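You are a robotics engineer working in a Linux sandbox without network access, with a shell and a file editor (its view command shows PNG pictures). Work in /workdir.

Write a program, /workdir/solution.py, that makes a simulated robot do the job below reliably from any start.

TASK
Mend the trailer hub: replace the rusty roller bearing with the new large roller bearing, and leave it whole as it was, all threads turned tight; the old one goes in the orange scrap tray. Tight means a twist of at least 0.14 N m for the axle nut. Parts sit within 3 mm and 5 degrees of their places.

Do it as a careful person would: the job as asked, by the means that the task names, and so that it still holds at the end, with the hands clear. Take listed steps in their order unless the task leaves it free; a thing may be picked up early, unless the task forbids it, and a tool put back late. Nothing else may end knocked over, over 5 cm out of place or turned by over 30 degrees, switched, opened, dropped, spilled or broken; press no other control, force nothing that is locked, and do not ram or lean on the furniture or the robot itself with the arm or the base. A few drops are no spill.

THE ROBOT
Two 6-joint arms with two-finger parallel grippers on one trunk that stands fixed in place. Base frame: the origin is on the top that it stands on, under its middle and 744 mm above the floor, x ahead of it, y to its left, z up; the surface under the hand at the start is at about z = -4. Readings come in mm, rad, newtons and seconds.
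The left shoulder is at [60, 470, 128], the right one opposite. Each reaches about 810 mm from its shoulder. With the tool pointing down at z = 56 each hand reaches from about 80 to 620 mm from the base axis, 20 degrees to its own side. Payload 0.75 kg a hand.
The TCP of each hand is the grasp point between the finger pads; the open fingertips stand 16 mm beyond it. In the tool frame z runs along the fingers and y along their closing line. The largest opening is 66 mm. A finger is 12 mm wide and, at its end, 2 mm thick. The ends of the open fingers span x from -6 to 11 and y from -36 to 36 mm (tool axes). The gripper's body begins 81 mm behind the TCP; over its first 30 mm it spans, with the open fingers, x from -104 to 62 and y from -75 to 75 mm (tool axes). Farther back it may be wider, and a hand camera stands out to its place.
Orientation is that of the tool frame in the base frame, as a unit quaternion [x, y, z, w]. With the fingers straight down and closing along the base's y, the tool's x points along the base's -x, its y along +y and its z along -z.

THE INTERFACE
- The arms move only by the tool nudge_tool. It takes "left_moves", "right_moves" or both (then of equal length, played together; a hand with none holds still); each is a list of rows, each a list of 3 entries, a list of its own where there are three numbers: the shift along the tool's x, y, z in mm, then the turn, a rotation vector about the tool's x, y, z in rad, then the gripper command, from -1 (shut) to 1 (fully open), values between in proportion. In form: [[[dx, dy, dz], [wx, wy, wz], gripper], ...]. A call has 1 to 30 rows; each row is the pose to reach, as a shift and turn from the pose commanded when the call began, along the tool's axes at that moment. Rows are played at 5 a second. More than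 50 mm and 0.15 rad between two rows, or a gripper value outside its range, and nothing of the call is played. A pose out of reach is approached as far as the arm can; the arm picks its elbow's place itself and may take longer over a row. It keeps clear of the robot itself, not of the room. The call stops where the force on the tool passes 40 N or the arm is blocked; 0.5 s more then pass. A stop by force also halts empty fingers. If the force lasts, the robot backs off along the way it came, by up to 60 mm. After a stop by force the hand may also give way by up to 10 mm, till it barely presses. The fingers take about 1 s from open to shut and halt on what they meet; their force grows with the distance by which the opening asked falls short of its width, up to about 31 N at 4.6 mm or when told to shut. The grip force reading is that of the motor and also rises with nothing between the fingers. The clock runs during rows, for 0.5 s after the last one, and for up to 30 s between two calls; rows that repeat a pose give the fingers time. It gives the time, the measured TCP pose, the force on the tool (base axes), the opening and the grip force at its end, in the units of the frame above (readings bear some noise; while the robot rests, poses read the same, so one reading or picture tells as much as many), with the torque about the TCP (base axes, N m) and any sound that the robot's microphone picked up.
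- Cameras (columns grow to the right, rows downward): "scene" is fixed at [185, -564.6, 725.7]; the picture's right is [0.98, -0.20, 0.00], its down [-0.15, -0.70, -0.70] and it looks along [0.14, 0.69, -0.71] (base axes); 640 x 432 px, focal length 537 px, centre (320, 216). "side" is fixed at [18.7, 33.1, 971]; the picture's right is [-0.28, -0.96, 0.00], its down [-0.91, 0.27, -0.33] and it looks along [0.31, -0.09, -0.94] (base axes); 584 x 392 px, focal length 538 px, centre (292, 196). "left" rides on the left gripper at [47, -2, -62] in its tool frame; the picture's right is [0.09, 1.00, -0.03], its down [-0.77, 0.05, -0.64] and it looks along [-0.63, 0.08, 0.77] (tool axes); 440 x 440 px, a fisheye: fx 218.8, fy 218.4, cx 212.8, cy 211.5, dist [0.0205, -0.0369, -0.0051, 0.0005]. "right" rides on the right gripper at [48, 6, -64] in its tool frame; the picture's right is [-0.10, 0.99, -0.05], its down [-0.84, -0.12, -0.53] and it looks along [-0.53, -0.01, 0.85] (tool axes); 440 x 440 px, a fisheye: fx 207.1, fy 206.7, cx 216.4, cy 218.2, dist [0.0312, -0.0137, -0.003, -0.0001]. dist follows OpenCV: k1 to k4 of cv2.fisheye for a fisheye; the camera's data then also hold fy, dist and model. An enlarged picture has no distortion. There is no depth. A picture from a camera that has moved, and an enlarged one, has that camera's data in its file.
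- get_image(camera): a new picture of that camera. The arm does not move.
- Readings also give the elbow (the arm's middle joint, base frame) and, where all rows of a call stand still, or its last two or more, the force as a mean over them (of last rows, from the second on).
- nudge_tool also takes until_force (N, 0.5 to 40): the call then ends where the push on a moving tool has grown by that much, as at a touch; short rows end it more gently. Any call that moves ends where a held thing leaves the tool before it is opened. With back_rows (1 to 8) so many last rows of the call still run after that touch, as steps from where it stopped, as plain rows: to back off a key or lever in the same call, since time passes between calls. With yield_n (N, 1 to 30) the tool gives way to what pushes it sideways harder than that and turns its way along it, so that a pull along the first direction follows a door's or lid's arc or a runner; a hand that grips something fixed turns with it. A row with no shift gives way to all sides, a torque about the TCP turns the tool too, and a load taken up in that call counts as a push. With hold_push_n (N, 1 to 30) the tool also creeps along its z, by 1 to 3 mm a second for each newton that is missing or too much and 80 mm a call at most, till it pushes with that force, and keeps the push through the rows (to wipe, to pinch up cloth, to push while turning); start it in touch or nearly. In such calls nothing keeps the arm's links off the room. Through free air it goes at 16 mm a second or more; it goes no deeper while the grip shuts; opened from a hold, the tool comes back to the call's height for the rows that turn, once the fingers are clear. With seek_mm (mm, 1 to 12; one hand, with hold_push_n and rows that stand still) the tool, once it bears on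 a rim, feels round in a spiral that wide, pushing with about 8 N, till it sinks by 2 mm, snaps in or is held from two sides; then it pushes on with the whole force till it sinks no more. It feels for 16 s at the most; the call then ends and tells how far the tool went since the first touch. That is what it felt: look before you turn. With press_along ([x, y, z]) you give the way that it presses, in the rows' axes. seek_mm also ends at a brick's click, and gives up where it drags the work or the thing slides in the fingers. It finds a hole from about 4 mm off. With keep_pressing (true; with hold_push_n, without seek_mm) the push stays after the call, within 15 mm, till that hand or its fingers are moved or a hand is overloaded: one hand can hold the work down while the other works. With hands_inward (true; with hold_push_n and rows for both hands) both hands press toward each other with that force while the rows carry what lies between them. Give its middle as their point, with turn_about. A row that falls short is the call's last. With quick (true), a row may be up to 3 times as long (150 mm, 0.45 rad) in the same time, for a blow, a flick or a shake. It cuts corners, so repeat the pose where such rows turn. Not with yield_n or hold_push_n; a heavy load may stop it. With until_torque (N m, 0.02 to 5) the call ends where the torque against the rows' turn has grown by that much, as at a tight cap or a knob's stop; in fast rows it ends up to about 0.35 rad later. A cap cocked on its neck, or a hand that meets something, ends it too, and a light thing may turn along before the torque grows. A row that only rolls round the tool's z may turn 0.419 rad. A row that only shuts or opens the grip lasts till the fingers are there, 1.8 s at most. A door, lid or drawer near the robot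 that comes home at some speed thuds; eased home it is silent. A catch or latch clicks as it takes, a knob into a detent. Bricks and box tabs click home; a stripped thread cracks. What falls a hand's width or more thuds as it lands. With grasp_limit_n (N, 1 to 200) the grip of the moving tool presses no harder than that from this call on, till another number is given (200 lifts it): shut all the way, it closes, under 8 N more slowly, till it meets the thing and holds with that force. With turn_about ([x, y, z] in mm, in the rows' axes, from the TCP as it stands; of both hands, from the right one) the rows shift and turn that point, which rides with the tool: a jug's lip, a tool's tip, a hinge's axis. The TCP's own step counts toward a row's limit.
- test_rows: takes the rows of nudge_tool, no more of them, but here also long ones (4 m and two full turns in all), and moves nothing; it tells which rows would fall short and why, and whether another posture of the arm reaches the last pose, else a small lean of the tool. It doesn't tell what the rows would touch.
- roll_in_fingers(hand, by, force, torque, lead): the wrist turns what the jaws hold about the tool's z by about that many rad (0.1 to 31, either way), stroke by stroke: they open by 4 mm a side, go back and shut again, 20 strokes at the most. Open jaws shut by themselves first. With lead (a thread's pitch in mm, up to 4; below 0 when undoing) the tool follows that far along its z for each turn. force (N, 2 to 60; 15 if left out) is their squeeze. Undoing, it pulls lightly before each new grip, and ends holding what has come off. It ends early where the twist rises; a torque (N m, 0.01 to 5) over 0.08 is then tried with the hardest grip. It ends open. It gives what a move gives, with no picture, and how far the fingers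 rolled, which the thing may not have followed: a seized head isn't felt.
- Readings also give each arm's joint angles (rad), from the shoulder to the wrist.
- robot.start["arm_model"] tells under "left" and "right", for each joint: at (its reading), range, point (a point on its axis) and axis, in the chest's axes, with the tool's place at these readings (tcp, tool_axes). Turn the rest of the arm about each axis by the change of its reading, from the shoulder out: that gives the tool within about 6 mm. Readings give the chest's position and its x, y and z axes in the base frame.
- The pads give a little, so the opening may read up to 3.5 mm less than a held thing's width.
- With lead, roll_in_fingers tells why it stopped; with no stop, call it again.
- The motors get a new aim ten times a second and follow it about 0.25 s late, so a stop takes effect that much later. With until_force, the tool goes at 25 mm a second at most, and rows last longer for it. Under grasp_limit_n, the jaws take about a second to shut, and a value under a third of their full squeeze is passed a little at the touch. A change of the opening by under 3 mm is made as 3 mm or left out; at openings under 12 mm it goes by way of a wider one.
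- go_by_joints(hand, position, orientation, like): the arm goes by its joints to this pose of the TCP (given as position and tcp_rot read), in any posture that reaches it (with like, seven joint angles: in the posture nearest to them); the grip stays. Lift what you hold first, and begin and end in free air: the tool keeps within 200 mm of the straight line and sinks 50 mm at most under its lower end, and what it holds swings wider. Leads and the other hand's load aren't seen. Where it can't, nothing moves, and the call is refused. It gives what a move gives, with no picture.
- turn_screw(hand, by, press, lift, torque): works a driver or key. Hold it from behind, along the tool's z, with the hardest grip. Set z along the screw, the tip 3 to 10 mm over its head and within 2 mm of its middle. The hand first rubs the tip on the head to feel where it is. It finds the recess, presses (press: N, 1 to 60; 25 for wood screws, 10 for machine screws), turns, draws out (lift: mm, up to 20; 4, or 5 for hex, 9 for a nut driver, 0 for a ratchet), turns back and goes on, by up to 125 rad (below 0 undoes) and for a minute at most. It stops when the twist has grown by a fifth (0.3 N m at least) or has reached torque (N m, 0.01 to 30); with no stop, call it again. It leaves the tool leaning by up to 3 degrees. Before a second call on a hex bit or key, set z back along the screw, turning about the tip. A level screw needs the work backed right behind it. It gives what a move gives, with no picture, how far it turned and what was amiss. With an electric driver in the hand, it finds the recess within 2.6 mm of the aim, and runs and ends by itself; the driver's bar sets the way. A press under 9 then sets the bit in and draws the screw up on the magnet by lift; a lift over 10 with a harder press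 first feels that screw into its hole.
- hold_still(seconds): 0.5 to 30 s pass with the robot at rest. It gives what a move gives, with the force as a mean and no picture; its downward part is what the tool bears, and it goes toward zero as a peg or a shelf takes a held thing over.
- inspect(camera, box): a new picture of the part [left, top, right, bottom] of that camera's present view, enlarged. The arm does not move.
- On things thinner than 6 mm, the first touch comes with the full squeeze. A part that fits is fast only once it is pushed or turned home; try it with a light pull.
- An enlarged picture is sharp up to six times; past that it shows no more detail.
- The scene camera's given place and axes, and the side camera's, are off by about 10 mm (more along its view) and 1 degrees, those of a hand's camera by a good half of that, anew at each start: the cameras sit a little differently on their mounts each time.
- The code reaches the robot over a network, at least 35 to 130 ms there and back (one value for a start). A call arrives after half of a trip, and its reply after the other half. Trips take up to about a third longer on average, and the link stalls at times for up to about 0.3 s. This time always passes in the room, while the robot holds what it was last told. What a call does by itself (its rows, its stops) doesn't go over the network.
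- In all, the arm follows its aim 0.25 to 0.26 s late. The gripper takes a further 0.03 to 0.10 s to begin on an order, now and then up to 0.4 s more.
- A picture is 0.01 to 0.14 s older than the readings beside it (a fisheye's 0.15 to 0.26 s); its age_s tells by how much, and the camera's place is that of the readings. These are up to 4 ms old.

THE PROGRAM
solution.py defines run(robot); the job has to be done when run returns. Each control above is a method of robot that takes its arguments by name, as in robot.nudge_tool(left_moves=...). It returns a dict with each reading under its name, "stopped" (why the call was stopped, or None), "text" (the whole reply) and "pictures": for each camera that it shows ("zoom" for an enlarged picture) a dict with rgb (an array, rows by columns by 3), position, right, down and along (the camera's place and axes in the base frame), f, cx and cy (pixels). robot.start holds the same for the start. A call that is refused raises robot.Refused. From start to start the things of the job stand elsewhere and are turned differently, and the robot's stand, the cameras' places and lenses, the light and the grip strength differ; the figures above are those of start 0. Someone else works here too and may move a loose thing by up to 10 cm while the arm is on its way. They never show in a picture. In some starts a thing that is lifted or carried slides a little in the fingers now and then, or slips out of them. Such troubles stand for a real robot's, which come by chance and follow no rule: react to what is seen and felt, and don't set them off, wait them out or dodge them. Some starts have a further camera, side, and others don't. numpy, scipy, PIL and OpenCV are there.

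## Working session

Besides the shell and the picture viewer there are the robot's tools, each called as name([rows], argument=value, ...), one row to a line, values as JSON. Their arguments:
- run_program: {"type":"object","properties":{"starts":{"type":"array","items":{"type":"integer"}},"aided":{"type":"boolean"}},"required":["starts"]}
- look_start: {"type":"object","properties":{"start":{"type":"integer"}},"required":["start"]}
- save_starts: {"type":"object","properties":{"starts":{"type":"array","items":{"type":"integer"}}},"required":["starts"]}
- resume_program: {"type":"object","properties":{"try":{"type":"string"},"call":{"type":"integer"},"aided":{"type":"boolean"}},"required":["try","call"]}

Start 0 reads:
t: 0.0
left_position: [312.6, 167.6, 283.1]
left_tcp_rot: [-0.001, 1.0, 0.004, -0.003]
left_wrist_force: [0.8, 0.1, -0.4]
left_torque: [0.03, -0.01, 0.0]
left_gripper_width: 66.0
left_gripper_force: 0.1
left_joint angles: [0.876, 0.15, 0.0, 1.196, 0.0, 1.806, 0.874]
left_elbow: [126.0, 389.9, 416.0]
right_position: [275.0, -92.7, 281.6]
right_tcp_rot: [0.0, 1.0, -0.005, -0.003]
right_wrist_force: [1.1, -0.2, -0.1]
right_torque: [-0.02, 0.06, -0.05]
right_gripper_width: 66.0
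right_gripper_force: 0.1
right_joint angles: [1.052, 0.314, 0.0, 0.965, 0.002, 1.874, 1.052]
right_elbow: [134.0, -340.2, 394.8]
chest position: [0.1, -0.1, 128.0]
chest axes: [[1.0, 0.0003, 0.0], [-0.0003, 1.0, 0.0], [0.0, 0.0, 1.0]]
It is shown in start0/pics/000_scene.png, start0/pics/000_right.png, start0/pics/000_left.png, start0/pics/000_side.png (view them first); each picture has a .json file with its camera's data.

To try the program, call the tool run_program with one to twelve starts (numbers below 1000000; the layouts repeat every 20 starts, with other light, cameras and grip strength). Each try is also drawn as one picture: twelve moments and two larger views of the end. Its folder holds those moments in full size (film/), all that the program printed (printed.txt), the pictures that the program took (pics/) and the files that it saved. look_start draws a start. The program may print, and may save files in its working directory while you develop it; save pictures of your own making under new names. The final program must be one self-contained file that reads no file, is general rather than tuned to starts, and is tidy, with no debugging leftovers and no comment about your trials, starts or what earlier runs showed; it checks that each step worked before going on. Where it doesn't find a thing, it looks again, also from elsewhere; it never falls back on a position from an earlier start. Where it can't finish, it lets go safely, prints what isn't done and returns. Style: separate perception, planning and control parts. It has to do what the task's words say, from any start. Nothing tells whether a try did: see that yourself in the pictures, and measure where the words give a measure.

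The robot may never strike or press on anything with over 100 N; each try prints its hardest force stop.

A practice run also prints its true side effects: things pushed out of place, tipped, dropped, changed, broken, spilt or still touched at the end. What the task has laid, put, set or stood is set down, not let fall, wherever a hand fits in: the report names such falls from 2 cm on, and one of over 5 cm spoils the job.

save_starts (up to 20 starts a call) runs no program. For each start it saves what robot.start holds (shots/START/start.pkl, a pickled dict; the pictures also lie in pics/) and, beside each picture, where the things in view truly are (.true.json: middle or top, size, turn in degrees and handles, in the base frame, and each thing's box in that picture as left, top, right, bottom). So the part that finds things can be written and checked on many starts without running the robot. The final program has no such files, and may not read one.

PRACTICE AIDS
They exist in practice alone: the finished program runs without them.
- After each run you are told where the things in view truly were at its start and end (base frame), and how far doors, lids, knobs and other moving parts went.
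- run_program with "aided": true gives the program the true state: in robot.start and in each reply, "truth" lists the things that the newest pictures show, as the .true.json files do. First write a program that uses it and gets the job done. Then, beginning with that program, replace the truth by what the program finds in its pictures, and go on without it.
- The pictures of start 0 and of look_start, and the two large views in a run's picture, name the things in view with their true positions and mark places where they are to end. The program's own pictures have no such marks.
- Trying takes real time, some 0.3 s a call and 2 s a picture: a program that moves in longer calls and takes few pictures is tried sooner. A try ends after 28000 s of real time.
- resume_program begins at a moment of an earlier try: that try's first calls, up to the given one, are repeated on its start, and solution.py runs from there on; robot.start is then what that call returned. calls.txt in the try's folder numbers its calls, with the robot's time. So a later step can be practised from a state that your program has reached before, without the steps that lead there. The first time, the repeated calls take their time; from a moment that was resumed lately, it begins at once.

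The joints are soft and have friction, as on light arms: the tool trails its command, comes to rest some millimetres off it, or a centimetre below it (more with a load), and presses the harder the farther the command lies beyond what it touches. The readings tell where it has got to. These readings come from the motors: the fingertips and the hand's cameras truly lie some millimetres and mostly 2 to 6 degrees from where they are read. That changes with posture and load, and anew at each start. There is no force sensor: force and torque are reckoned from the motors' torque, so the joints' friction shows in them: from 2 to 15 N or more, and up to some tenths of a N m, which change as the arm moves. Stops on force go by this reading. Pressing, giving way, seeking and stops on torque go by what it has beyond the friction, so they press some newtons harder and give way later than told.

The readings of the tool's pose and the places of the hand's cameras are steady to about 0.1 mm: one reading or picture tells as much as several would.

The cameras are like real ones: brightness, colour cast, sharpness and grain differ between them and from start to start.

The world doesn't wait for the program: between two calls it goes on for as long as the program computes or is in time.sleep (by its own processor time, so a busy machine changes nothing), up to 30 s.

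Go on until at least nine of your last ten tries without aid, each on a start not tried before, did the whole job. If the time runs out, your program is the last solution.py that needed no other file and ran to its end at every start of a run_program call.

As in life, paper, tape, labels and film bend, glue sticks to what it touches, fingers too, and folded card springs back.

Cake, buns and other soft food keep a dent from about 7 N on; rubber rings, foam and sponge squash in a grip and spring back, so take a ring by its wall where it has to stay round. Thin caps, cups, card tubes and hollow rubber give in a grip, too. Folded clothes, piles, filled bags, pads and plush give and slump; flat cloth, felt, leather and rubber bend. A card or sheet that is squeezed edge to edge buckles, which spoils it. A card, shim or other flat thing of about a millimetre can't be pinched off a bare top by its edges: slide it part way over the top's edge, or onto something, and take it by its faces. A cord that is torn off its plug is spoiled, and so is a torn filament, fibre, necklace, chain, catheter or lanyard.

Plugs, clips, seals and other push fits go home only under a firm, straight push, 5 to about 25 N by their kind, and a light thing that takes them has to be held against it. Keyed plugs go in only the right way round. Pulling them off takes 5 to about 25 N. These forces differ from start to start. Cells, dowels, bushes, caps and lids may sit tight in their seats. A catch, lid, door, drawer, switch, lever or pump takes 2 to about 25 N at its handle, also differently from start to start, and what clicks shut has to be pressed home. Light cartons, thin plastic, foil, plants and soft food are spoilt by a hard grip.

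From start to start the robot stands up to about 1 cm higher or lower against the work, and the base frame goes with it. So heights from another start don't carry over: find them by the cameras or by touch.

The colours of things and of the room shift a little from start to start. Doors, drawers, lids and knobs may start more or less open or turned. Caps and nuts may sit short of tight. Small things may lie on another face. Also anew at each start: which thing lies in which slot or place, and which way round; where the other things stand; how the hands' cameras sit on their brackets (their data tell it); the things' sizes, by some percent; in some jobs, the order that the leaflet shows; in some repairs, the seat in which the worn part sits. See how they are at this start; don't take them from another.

```bash
cd /workdir && ls -laR . | head -50 && cat start0/pics/*.json; nproc; free -g; python3 --version
```

```text
.:
total 16
drwxr-xr-x  4 agent agent 4096 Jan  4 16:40 .
drwxr-xr-x 22 root  root  4096 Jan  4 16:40 ..
drwxr-xr-x  2 agent agent 4096 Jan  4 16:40 pics
drwxr-xr-x  3 agent agent 4096 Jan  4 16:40 start0

./pics:
total 8
drwxr-xr-x 2 agent agent 4096 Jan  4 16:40 .
drwxr-xr-x 4 agent agent 4096 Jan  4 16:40 ..

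./start0:
total 12
drwxr-xr-x 3 agent agent 4096 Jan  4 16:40 .
drwxr-xr-x 4 agent agent 4096 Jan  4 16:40 ..
drwxr-xr-x 2 agent agent 4096 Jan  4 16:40 pics

./start0/pics:
total 1240
drwxr-xr-x 2 agent agent   4096 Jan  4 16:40 .
drwxr-xr-x 3 agent agent   4096 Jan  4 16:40 ..
-rw-r--r-- 1 agent agent    271 Jan  1  1970 000_left.json
-rw-r--r-- 1 agent agent 251349 Jan  1  1970 000_left.png
-rw-r--r-- 1 agent agent    271 Jan  1  1970 000_right.json
-rw-r--r-- 1 agent agent 259953 Jan  1  1970 000_right.png
-rw-r--r-- 1 agent agent    195 Jan  1  1970 000_scene.json
-rw-r--r-- 1 agent agent 415491 Jan  1  1970 000_scene.png
-rw-r--r-- 1 agent agent    194 Jan  1  1970 000_side.json
-rw-r--r-- 1 agent agent 307957 Jan  1  1970 000_side.png
{"position": [266.2, 164.8, 345.4], "right": [-0.0908, 0.9951, 0.0399], "down": [0.7726, 0.0452, 0.6332], "along": [0.6283, 0.0883, -0.773], "f": 218.8, "cx": 212.8, "cy": 211.5, "fy": 218.4, "dist": [0.0205, -0.0369, -0.0051, 0.0005], "model": "fisheye", "age_s": 0.198}{"position": [226.2, -85.9, 346.0], "right": [0.1046, 0.9936, 0.0431], "down": [0.8437, -0.1116, 0.5251], "along": [0.5265, -0.0185, -0.85], "f": 207.1, "cx": 216.4, "cy": 218.2, "fy": 206.7, "dist": [0.0312, -0.0137, -0.003, -0.0001], "model": "fisheye", "age_s": 0.198}{"position": [185.0, -564.6, 725.7], "right": [0.9789, -0.2044, 0.0], "down": [-0.1458, -0.6983, -0.7008], "along": [0.1432, 0.686, -0.7133], "f": 537.1, "cx": 320.0, "cy": 216.0, "age_s": 0.092}{"position": [18.7, 33.1, 971.0], "right": [-0.2843, -0.9587, 0.0], "down": [-0.9059, 0.2686, -0.3274], "along": [0.3139, -0.0931, -0.9449], "f": 538.5, "cx": 292.0, "cy": 196.0, "age_s": 0.119}2
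               total        used        free      shared  buff/cache   available
Mem:               3           0           3           0           0           3
Swap:              0           0           0
Python 3.13.15
```

View /workdir/start0/pics/000_scene.png

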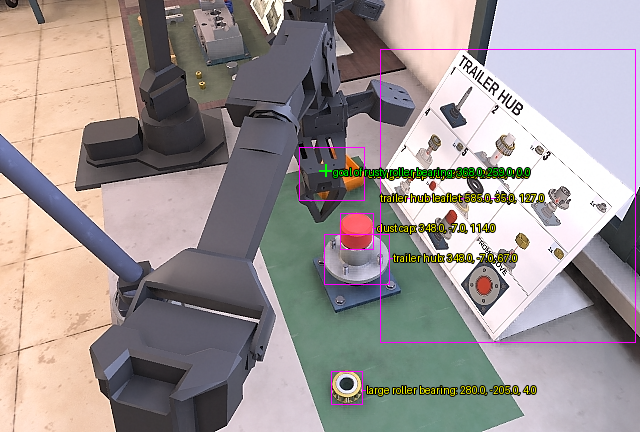

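View /workdir/start0/pics/000_right.png

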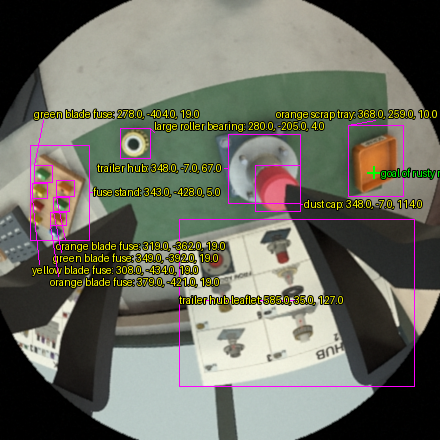

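View /workdir/start0/pics/000_left.png

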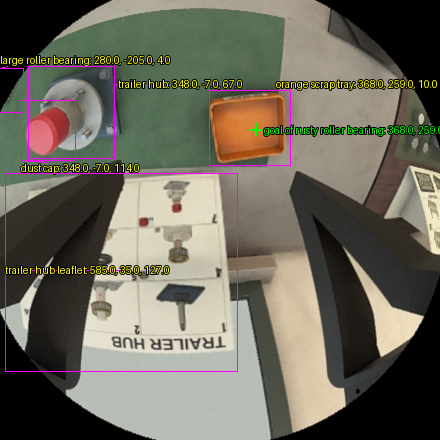

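View /workdir/start0/pics/000_side.png

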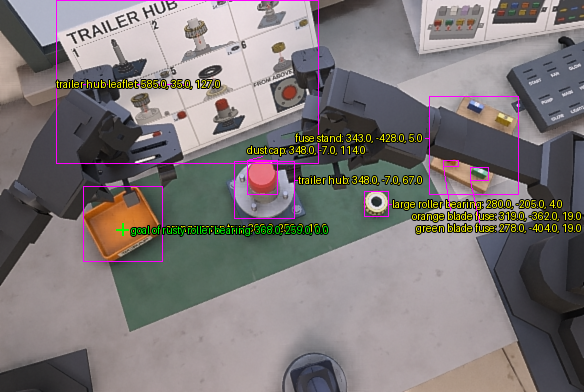

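save_starts(starts=[0,1,2,3,4,5,6,7,8,9])

```text
shots/0: start.pkl, pics/000_scene.true.json, pics/000_right.true.json, pics/000_left.true.json, pics/000_side.true.json
shots/1: start.pkl, pics/000_scene.true.json, pics/000_right.true.json, pics/000_left.true.json, pics/000_side.true.json
shots/2: start.pkl, pics/000_scene.true.json, pics/000_right.true.json, pics/000_left.true.json, pics/000_side.true.json
shots/3: start.pkl, pics/000_scene.true.json, pics/000_right.true.json, pics/000_left.true.json, pics/000_side.true.json
shots/4: start.pkl, pics/000_scene.true.json, pics/000_right.true.json, pics/000_left.true.json, pics/000_side.true.json
shots/5: start.pkl, pics/000_scene.true.json, pics/000_right.true.json, pics/000_left.true.json, pics/000_side.true.json
shots/6: start.pkl, pics/000_scene.true.json, pics/000_right.true.json, pics/000_left.true.json, pics/000_side.true.json
shots/7: start.pkl, pics/000_scene.true.json, pics/000_right.true.json, pics/000_left.true.json, pics/000_side.true.json
shots/8: start.pkl, pics/000_scene.true.json, pics/000_right.true.json, pics/000_left.true.json, pics/000_side.true.json
shots/9: start.pkl, pics/000_scene.true.json, pics/000_right.true.json, pics/000_left.true.json, pics/000_side.true.json
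```

```bash
cd /workdir && cat > solution.py <<'EOF'
import numpy as np, pickle
def run(robot):
    s=robot.start
    print({k:v for k,v in s.items() if k!='pictures'})
    for cam,box in [("side",[50,0,320,170]),("side",[90,20,180,90]),("side",[150,0,240,70]),("side",[225,0,315,60]),("side",[100,75,190,145]),("side",[170,45,260,115]),("side",[235,25,325,115]),("side",[220,150,310,230]),("side",[350,180,400,230]),
        ("scene",[380,50,640,340]),("scene",[420,60,540,180]),("scene",[500,120,620,240]),("scene",[390,130,510,250]),("scene",[450,200,570,320]),("scene",[300,200,420,320]),("scene",[315,360,380,415])]:
        r=robot.inspect(camera=cam,box=box)
        print(r['text'])
        print({k:v for k,v in r['pictures']['zoom'].items() if k!='rgb'}, r['pictures']['zoom']['rgb'].shape)
EOF
```

```text
(no output)
```

run_program(starts=[0], aided=true)

```text
start 0: the program ran to its end; ended at 1 s after 16 calls; force stops 0; side effects: none; picture: runs/002_start0/film.png
truly, at the start (base frame, mm): large roller bearing middle [280.0, -205.0, 4.0], turned 168.0 degrees; trailer hub middle [348.0, -7.0, 67.0], turned -84.0 degrees; dust cap middle [348.0, -7.0, 114.0], turned -84.0 degrees; scrap top [368.0, 259.0, 0.0], turned -74.0 degrees; orange scrap tray middle [368.0, 259.0, 10.0], turned -74.0 degrees; trailer hub leaflet middle [585.0, 35.0, 127.0], turned -82.0 degrees; orange blade fuse middle [319.0, -362.0, 19.0], turned -135.0 degrees; green blade fuse middle [349.0, -392.0, 19.0], turned -135.0 degrees; green blade fuse middle [278.0, -404.0, 19.0], turned -135.0 degrees; yellow blade fuse middle [308.0, -434.0, 19.0], turned -135.0 degrees; orange blade fuse middle [379.0, -421.0, 19.0], turned -135.0 degrees; fuse stand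 middle [343.0, -428.0, 5.0], turned -135.0 degrees
truly, at the end (base frame, mm): large roller bearing middle [280.0, -205.0, 4.0], turned 168.0 degrees; trailer hub middle [348.0, -7.0, 67.0], turned -84.0 degrees; dust cap middle [348.0, -7.0, 114.0], turned -84.0 degrees; scrap top [368.0, 259.0, 0.0], turned -74.0 degrees; orange scrap tray middle [368.0, 259.0, 10.0], turned -74.0 degrees; trailer hub leaflet middle [585.0, 35.0, 127.0], turned -82.0 degrees; orange blade fuse middle [319.0, -362.0, 19.0], turned -135.0 degrees; green blade fuse middle [349.0, -392.0, 19.0], turned -135.0 degrees; green blade fuse middle [278.0, -404.0, 19.0], turned -135.0 degrees; yellow blade fuse middle [308.0, -434.0, 19.0], turned -135.0 degrees; orange blade fuse middle [379.0, -421.0, 19.0], turned -135.0 degrees; fuse stand middle [343.0, -428.0, 5.0], turned -135.0 degrees
[-0.9059,  0.2686, -0.3274]), 'along': array([ 0.3139, -0.0931, -0.9449]), 'f': 2638.7, 'cx': 424.3, 'cy': 225.4, 'age_s': 0.087} (392, 584, 3)
7.84 times; it has an f, cx and cy of its own
{'position': array([ 18.7,  33.1, 971. ]), 'right': array([-0.2843, -0.9587,  0.    ]), 'down': array([-0.9059,  0.2686, -0.3274]), 'along': array([ 0.3139, -0.0931, -0.9449]), 'f': 4221.9, 'cx': -358.7, 'cy': 125.4, 'age_s': 0.1} (392, 584, 3)
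1.49 times; it has an f, cx and cy of its own
{'position': array([ 185. , -564.6,  725.7]), 'right': array([ 0.9789, -0.2044,  0.    ]), 'down': array([-0.1458, -0.6983, -0.7008]), 'along': array([ 0.1432,  0.686 , -0.7133]), 'f': 800.1, 'cx': 163.3, 'cy': 247.3, 'age_s': 0.11} (432, 640, 3)
3.60 times; it has an f, cx and cy of its own
{'position': array([ 185. , -564.6,  725.7]), 'right': array([ 0.9789, -0.2044,  0.    ]), 'down': array([-0.1458, -0.6983, -0.7008]), 'along': array([ 0.1432,  0.686 , -0.7133]), 'f': 1933.6, 'cx': -256.0, 'cy': 561.6, 'age_s': 0.09} (432, 640, 3)
3.60 times; it has an f, cx and cy of its own
{'position': array([ 185. , -564.6,  725.7]), 'right': array([ 0.9789, -0.2044,  0.    ]), 'down': array([-0.1458, -0.6983, -0.7008]), 'along': array([ 0.1432,  0.686 , -0.7133]), 'f': 1933.6, 'cx': -512.0, 'cy': 345.6, 'age_s': 0.094} (432, 640, 3)
3.60 times; it has an f, cx and cy of its own
{'position': array([ 185. , -564.6,  725.7]), 'right': array([ 0.9789, -0.2044,  0.    ]), 'down': array([-0.1458, -0.6983, -0.7008]), 'along': array([ 0.1432,  0.686 , -0.7133]), 'f': 1933.6, 'cx': -148.0, 'cy': 309.6, 'age_s': 0.097} (432, 640, 3)
3.60 times; it has an f, cx and cy of its own
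{'position': array([ 185. , -564.6,  725.7]), 'right': array([ 0.9789, -0.2044,  0.    ]), 'down': array([-0.1458, -0.6983, -0.7008]), 'along': array([ 0.1432,  0.686 , -0.7133]), 'f': 1933.6, 'cx': -364.0, 'cy': 57.6, 'age_s': 0.11} (432, 640, 3)
3.60 times; it has an f, cx and cy of its own
{'position': array([ 185. , -564.6,  725.7]), 'right': array([ 0.9789, -0.2044,  0.    ]), 'down': array([-0.1458, -0.6983, -0.7008]), 'along': array([ 0.1432,  0.686 , -0.7133]), 'f': 1933.6, 'cx': 176.0, 'cy': 57.6, 'age_s': 0.114} (432, 640, 3)
7.85 times; it has an f, cx and cy of its own
{'position': array([ 185. , -564.6,  725.7]), 'right': array([ 0.9789, -0.2044,  0.    ]), 'down': array([-0.1458, -0.6983, -0.7008]), 'along': array([ 0.1432,  0.686 , -0.7133]), 'f': 4218.7, 'cx': 104.0, 'cy': -1131.1, 'age_s': 0.117} (432, 640, 3)
```

```bash
cd /workdir && ls runs/002_start0 runs/002_start0/*/ shots/0 shots/0/pics; head -c 9000 runs/002_start0/printed.txt; cat runs/002_start0/calls.txt | head
```

```text
runs/002_start0:
calls.txt
film
film.png
pics
printed.txt
solution.py

runs/002_start0/film/:
00_0s.png
01_0s.png
02_0s.png
03_0s.png
04_0s.png
05_0s.png
06_1s.png
07_1s.png
08_1s.png
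09_1s.png
10_1s.png
11_1s.png

runs/002_start0/pics/:
000_left.json
000_left.png
000_right.json
000_right.png
000_scene.json
000_scene.png
000_side.json
000_side.png
001_zoom.json
001_zoom.png
002_zoom.json
002_zoom.png
003_zoom.json
003_zoom.png
004_zoom.json
004_zoom.png
005_zoom.json
005_zoom.png
006_zoom.json
006_zoom.png
007_zoom.json
007_zoom.png
008_zoom.json
008_zoom.png
009_zoom.json
009_zoom.png
010_zoom.json
010_zoom.png
011_zoom.json
011_zoom.png
012_zoom.json
012_zoom.png
013_zoom.json
013_zoom.png
014_zoom.json
014_zoom.png
015_zoom.json
015_zoom.png
016_zoom.json
016_zoom.png

shots/0:
pics
start.pkl

shots/0/pics:
000_left.json
000_left.png
000_left.true.json
000_right.json
000_right.png
000_right.true.json
000_scene.json
000_scene.png
000_scene.true.json
000_side.json
000_side.png
000_side.true.json
{'stopped': None, 'text': 't: 0.0\nleft_position: [312.6, 167.6, 283.1]\nleft_tcp_rot: [-0.001, 1.0, 0.004, -0.003]\nleft_wrist_force: [0.8, 0.1, -0.4]\nleft_torque: [0.03, -0.01, 0.0]\nleft_gripper_width: 66.0\nleft_gripper_force: 0.1\nleft_joint angles: [0.876, 0.15, 0.0, 1.196, 0.0, 1.806, 0.874]\nleft_elbow: [126.0, 389.9, 416.0]\nright_position: [275.0, -92.7, 281.6]\nright_tcp_rot: [0.0, 1.0, -0.005, -0.003]\nright_wrist_force: [1.1, -0.2, -0.1]\nright_torque: [-0.02, 0.06, -0.05]\nright_gripper_width: 66.0\nright_gripper_force: 0.1\nright_joint angles: [1.052, 0.314, 0.0, 0.965, 0.002, 1.874, 1.052]\nright_elbow: [134.0, -340.2, 394.8]\nchest position: [0.1, -0.1, 128.0]\nchest axes: [[1.0, 0.0003, 0.0], [-0.0003, 1.0, 0.0], [0.0, 0.0, 1.0]]', 't': 0.0, 'left_position': [312.6, 167.6, 283.1], 'left_tcp_rot': [-0.001, 1.0, 0.004, -0.003], 'left_wrist_force': [0.8, 0.1, -0.4], 'left_torque': [0.03, -0.01, 0.0], 'left_gripper_width': 66.0, 'left_gripper_force':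 0.1, 'left_joint angles': [0.876, 0.15, 0.0, 1.196, 0.0, 1.806, 0.874], 'left_elbow': [126.0, 389.9, 416.0], 'right_position': [275.0, -92.7, 281.6], 'right_tcp_rot': [0.0, 1.0, -0.005, -0.003], 'right_wrist_force': [1.1, -0.2, -0.1], 'right_torque': [-0.02, 0.06, -0.05], 'right_gripper_width': 66.0, 'right_gripper_force': 0.1, 'right_joint angles': [1.052, 0.314, 0.0, 0.965, 0.002, 1.874, 1.052], 'right_elbow': [134.0, -340.2, 394.8], 'chest position': [0.1, -0.1, 128.0], 'chest axes': [[1.0, 0.0003, 0.0], [-0.0003, 1.0, 0.0], [0.0, 0.0, 1.0]], 'truth': [{'name': 'large roller bearing', 'centre': [280.0, -205.0, 4.0], 'size': [45.0, 45.0, 17.0], 'yaw': 168.0, 'tilt': 0, 'foot_top_z': [-4.0, 12.0]}, {'name': 'trailer hub', 'centre': [348.0, -7.0, 67.0], 'size': [108.0, 108.0, 55.0], 'yaw': -84.0, 'tilt': 0, 'foot_top_z': [40.0, 95.0]}, {'name': 'dust cap', 'centre': [348.0, -7.0, 114.0], 'size': [51.0, 51.0, 34.0], 'yaw': -84.0, 'tilt': 0, 'foot_top_z': [97.0, 131.0]}, {'name': 'scrap', 'top': [368.0, 259.0, 0.0], 'size': [107.0, 93.0], 'yaw': -74.0}, {'name': 'orange scrap tray', 'centre': [368.0, 259.0, 10.0], 'size': [112.0, 99.0, 30.0], 'yaw': -74.0, 'tilt': 0, 'foot_top_z': [-4.0, 25.0]}, {'name': 'trailer hub leaflet', 'centre': [585.0, 35.0, 127.0], 'size': [414.0, 190.0, 262.0], 'yaw': -82.0, 'tilt': 0, 'foot_top_z': [-4.0, 257.0]}, {'name': 'orange blade fuse', 'centre': [319.0, -362.0, 19.0], 'size': [28.0, 9.0, 32.0], 'yaw': -135.0, 'tilt': 0, 'foot_top_z': [3.0, 35.0]}, {'name': 'green blade fuse', 'centre': [349.0, -392.0, 19.0], 'size': [28.0, 9.0, 32.0], 'yaw': -135.0, 'tilt': 0, 'foot_top_z': [3.0, 35.0]}, {'name': 'green blade fuse', 'centre': [278.0, -404.0, 19.0], 'size': [28.0, 9.0, 32.0], 'yaw': -135.0, 'tilt': 0, 'foot_top_z': [3.0, 35.0]}, {'name':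 'yellow blade fuse', 'centre': [308.0, -434.0, 19.0], 'size': [28.0, 9.0, 32.0], 'yaw': -135.0, 'tilt': 0, 'foot_top_z': [3.0, 35.0]}, {'name': 'orange blade fuse', 'centre': [379.0, -421.0, 19.0], 'size': [28.0, 9.0, 32.0], 'yaw': -135.0, 'tilt': 0, 'foot_top_z': [3.0, 35.0]}, {'name': 'fuse stand', 'centre': [343.0, -428.0, 5.0], 'size': [115.0, 172.0, 19.0], 'yaw': -135.0, 'tilt': 0, 'foot_top_z': [-4.0, 15.0]}], 'arm_model': {'left': {'at': [0.87563, 0.15027, 0.0, 1.19555, -0.00052, 1.80676, 0.87528], 'range': [[-3.05433, 3.05433], [-1.81514, 1.22173], [0.0, 0.0], [0.03491, 3.10669], [-3.05433, 3.05433], [-1.8326, 2.19911], [-3.05433, 3.05433]], 'point': [[60.0, 470.0, -48.0], [60.0, 470.0, 0.0], [60.0, 470.0, 0.0], [126.5, 390.3, 287.7], [251.4, 240.6, 332.4], [313.8, 165.7, 354.7], [313.1, 166.7, 249.9]], 'axis': [[0.0, 0.0, -1.0], [0.7679, 0.6406, 0.0], [0.0, 0.0, 0.0], [0.7679, 0.6406, 0.0], [-0.6244, 0.7485, -0.2231], [0.7678, 0.6407, 0.0005], [0.0066, -0.0088, 0.9999]], 'slides': [False, False, False, False, False, False, False], 'tcp': [312.6, 167.5, 154.9], 'tool_axes': [[-1.0, -0.0007, 0.0058], [-0.0006, 1.0, 0.0088], [-0.0058, 0.0088, -0.9999]]}, 'right': {'at': [1.05278, 0.31381, 0.0, 0.96534, 0.00105, 1.87501, 1.05261], 'range': [[-3.05433, 3.05433], [-1.81514, 1.22173], [0.0, 0.0], [0.03491, 3.10669], [-3.05433, 3.05433], [-1.8326, 2.19911], [-3.05433, 3.05433]], 'point': [[60.0, -470.0, -48.0], [60.0, -470.0, 0.0], [60.0, -470.0, 0.0], [133.9, -340.3, 267.0], [228.7, -173.9, 324.5], [276.2, -90.7, 353.2], [275.4, -91.8, 248.5]], 'axis': [[0.0, 0.0, 1.0], [-0.8688, 0.4951, 0.0], [0.0, 0.0, 0.0], [-0.8688, 0.4951, 0.0], [0.4742, 0.8321, 0.2875], [-0.869, 0.4949, 0.001], [-0.0071, -0.0105, -0.9999]], 'slides': [False, False, False, False, False, False, False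], 'tcp': [274.8, -92.8, 153.5], 'tool_axes': [[-1.0, 0.0003, 0.0063], [0.0002, 0.9999, -0.0105], [-0.0063, -0.0105, -0.9999]]}}}
2.16 times; it has an f, cx and cy of its own
{'position': array([ 18.7,  33.1, 971. ]), 'right': array([-0.2843, -0.9587,  0.    ]), 'down': array([-0.9059,  0.2686, -0.3274]), 'along': array([ 0.3139, -0.0931, -0.9449]), 'f': 1164.8, 'cx': 523.4, 'cy': 423.9, 'age_s': 0.113} (392, 584, 3)
5.60 times; it has an f, cx and cy of its own
{'position': array([ 18.7,  33.1, 971. ]), 'right': array([-0.2843, -0.9587,  0.    ]), 'down': array([-0.9059,  0.2686, -0.3274]), 'along': array([ 0.3139, -0.0931, -0.9449]), 'f': 3015.6, 'cx': 1171.2, 'cy': 985.6, 'age_s': 0.093} (392, 584, 3)
5.60 times; it has an f, cx and cy of its own
{'position': array([ 18.7,  33.1, 971. ]), 'right': array([-0.2843, -0.9587,  0.    ]), 'down': array([-0.9059,  0.2686, -0.3274]), 'along': array([ 0.3139, -0.0931, -0.9449]), 'f': 3015.6, 'cx': 835.2, 'cy': 1097.6, 'age_s': 0.106} (392, 584, 3)
6.49 times; it has an f, cx and cy of its own
{'position': array([ 18.7,  33.1, 971. ]), 'right': array([-0.2843, -0.9587,  0.    ]), 'down': array([-0.9059,  0.2686, -0.3274]), 'along': array([ 0.3139, -0.0931, -0.9449]), 'f': 3494.3, 'cx': 434.8, 'cy': 1271.8, 'age_s': 0.11} (392, 584, 3)
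5.60 times; it has an f, cx and cy of its own
{'position': array([ 18.7,  33.1, 971. ]), 'right': array([-0.2843, -0.9587,  0.    ]), 'down': array([-0.9059,  0.2686, -0.3274]), 'along': array([ 0.3139, -0.0931, -0.9449]), 'f': 3015.6, 'cx': 1115.2, 'cy': 677.6, 'age_s': 0.09} (392, 584, 3)
5.60 times; it has an f, cx and cy of its own
{'position': array([ 18.7,  33.1, 971. ]), 'right': array([-0.2843, -0.9587,  0.    ]), 'down': array([-0.9059,  0.2686, -0.3274]), 'along': array([ 0.3139, -0.0931, -0.9449]), 'f': 3015.6, 'cx': 723.2, 'cy': 845.6, 'age_s': 0.103} (392, 584, 3)
4.36 times; it has an f, cx and cy of its own
{'position': array([ 18.7,  33.1, 971. ]), 'right': array([-0.2843, -0.9587,  0.    ]), 'down': array([-0.9059,  0.2686, -0.3274]), 'along': array([ 0.3139, -0.0931, -0.9449]), 'f': 2345.5, 'cx': 344.3, 'cy': 744.8, 'age_s': 0.106} (392, 584, 3)
4.90 times; it has an f, cx and cy of its own
{'position': array([ 18.7,  33.1, 971. ]), 'right': array([-0.2843, -0.9587,  0.    ]), 'down': array([-0.9059,  0.2686, -0.3274]), 'along': array([ 0.3139, -0.0931, -0.9449]), 'f': 2638.7, 'cx': 424.3, 'cy': 225.4, 'age_s': 0.087} (392, 584, 3)
7.84 times; it has an f, cx and cy of its own
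{'position': array([ 18.7,  33.1, 971. ]), 'right': array([-0.2843, -0.9587,  0.    ]), 'down': array([-0.9059,  0.2686, -0.3274]), 'along': array([ 0.3139, -0.0931, -0.9449]), 'f': 4221.9, 'cx': -358.7, 'cy': 125.4, 'age_s': 0.1} (392, 584, 3)
1.49 times; it has an f, cx and cy of its own
{'position': array([ 185. , -564.6,  725.7]), 'right': array([ 0.9789, -0.2044,  0.    ]), 'down': array([-0.1458, -0.6983, -0.7008]), 'along': array([ 0.1432,  0.686 , -0.7133]), 'f': 800.1, 'cx': 163.3, 'cy': 247.3, 'age_s': 0.11} (432, 640, 3)
3.60 times; it has an f, cx and cy of its own
{'position': array([ 185. , -564.6,  725.7]), 'right': array([ 0.9789, -0.2044,  0.    ]), 'down': array([-0.1458, -0.6983, -0.7008]), 'along': array([ 0.1432,  0.686 , -0.7133]), 'f': 1933.6, 'cx': -256.0, 'cy': 561.6, 'age_s': 0.09} (432, 640, 3)
3.60 times; it has an f, cx and cy of its own
{'position': array([ 185. , -564.6,  725.7]), 'right': array([ 0.9789, -0.2044,  0.    ]), 'down': array([-0.1458, -0.6983, -0.7008]), 'along': array([ 0.1432,  0.686 , -0.7133]), 'f': 1933.6, 'cx': -512.0, 'cy': 345.6, 'age_s': 0.094} (432, 640, 3)
3.60 times; it has an f, cx and cy of its own
{'position': array([ 185. , -564.6,  725.7]), 'right': array([ 0.9789, -0.2044,  0.    ]), 'down': array([-0.1458, -0.6983, -0.7008]), 'along': array([ 0.1432,  0.686 , -0.7133]), 'f': 1933.6, 'cx': -148.0, 'cy': 309.6, 'age_s': 0.097} (432, 640, 3)
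3.60 times; it has an f, cx and cy of its own
{'position': array([ 185. , -564.6,  725.7]), 'right': array([ 0.9789, -0.2044,  0.    ]), 'down': array([-0.1458, -0.6983, -0.7008]), 'along': array([ 0.1432,  0.686 , -0.7133]), 'f': 1933.6, 'cx': -364.0, 'cy': 57.6, 'age_s': 0.11} (432, 640, 3)
3.60 times; it has an f, cx and cy of its own
{'position': array([ 185. , -564.6,  725.7]), 'right': array([ 0.9789, -0.2044,  0.    ]), 'down': array([-0.1458, -0.6983, -0.7008]), '1 0.1 s inspect
2 0.1 s inspect
3 0.2 s inspect
4 0.3 s inspect
5 0.4 s inspect
6 0.5 s inspect
7 0.5 s inspect
8 0.6 s inspect
9 0.7 s inspect
10 0.8 s inspect
```

```bash
cd /workdir && mkdir -p tools view && cat > tools/mont.py <<'EOF'
import sys
from PIL import Image, ImageDraw
def mont(out, files, cols=3, scale=1.0, label=True):
    ims=[Image.open(f).convert('RGB') for f in files]
    ims=[i.resize((int(i.width*scale),int(i.height*scale)),Image.LANCZOS) for i in ims]
    w=max(i.width for i in ims);h=max(i.height for i in ims)
    rows=(len(ims)+cols-1)//cols
    M=Image.new('RGB',(w*cols,h*rows))
    d=ImageDraw.Draw(M)
    for k,i in enumerate(ims):
        M.paste(i,((k%cols)*w,(k//cols)*h))
        if label:
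            t='/'.join(files[k].split('/')[-3:]).replace('/pics','')
            d.rectangle([(k%cols)*w,(k//cols)*h,(k%cols)*w+6*len(t)+4,(k//cols)*h+12],fill=(0,0,0))
            d.text(((k%cols)*w+2,(k//cols)*h),t,fill=(255,255,0))
    M.save(out)
if __name__=='__main__':
    mont(sys.argv[1],sys.argv[4:],int(sys.argv[2]),float(sys.argv[3]))
EOF
P=runs/002_start0/pics; python3 tools/mont.py view/a.png 3 1 $P/00[1-9]_zoom.png; python3 tools/mont.py view/b.png 3 1 $P/01[0-6]_zoom.png
```

```text
(no output)
```

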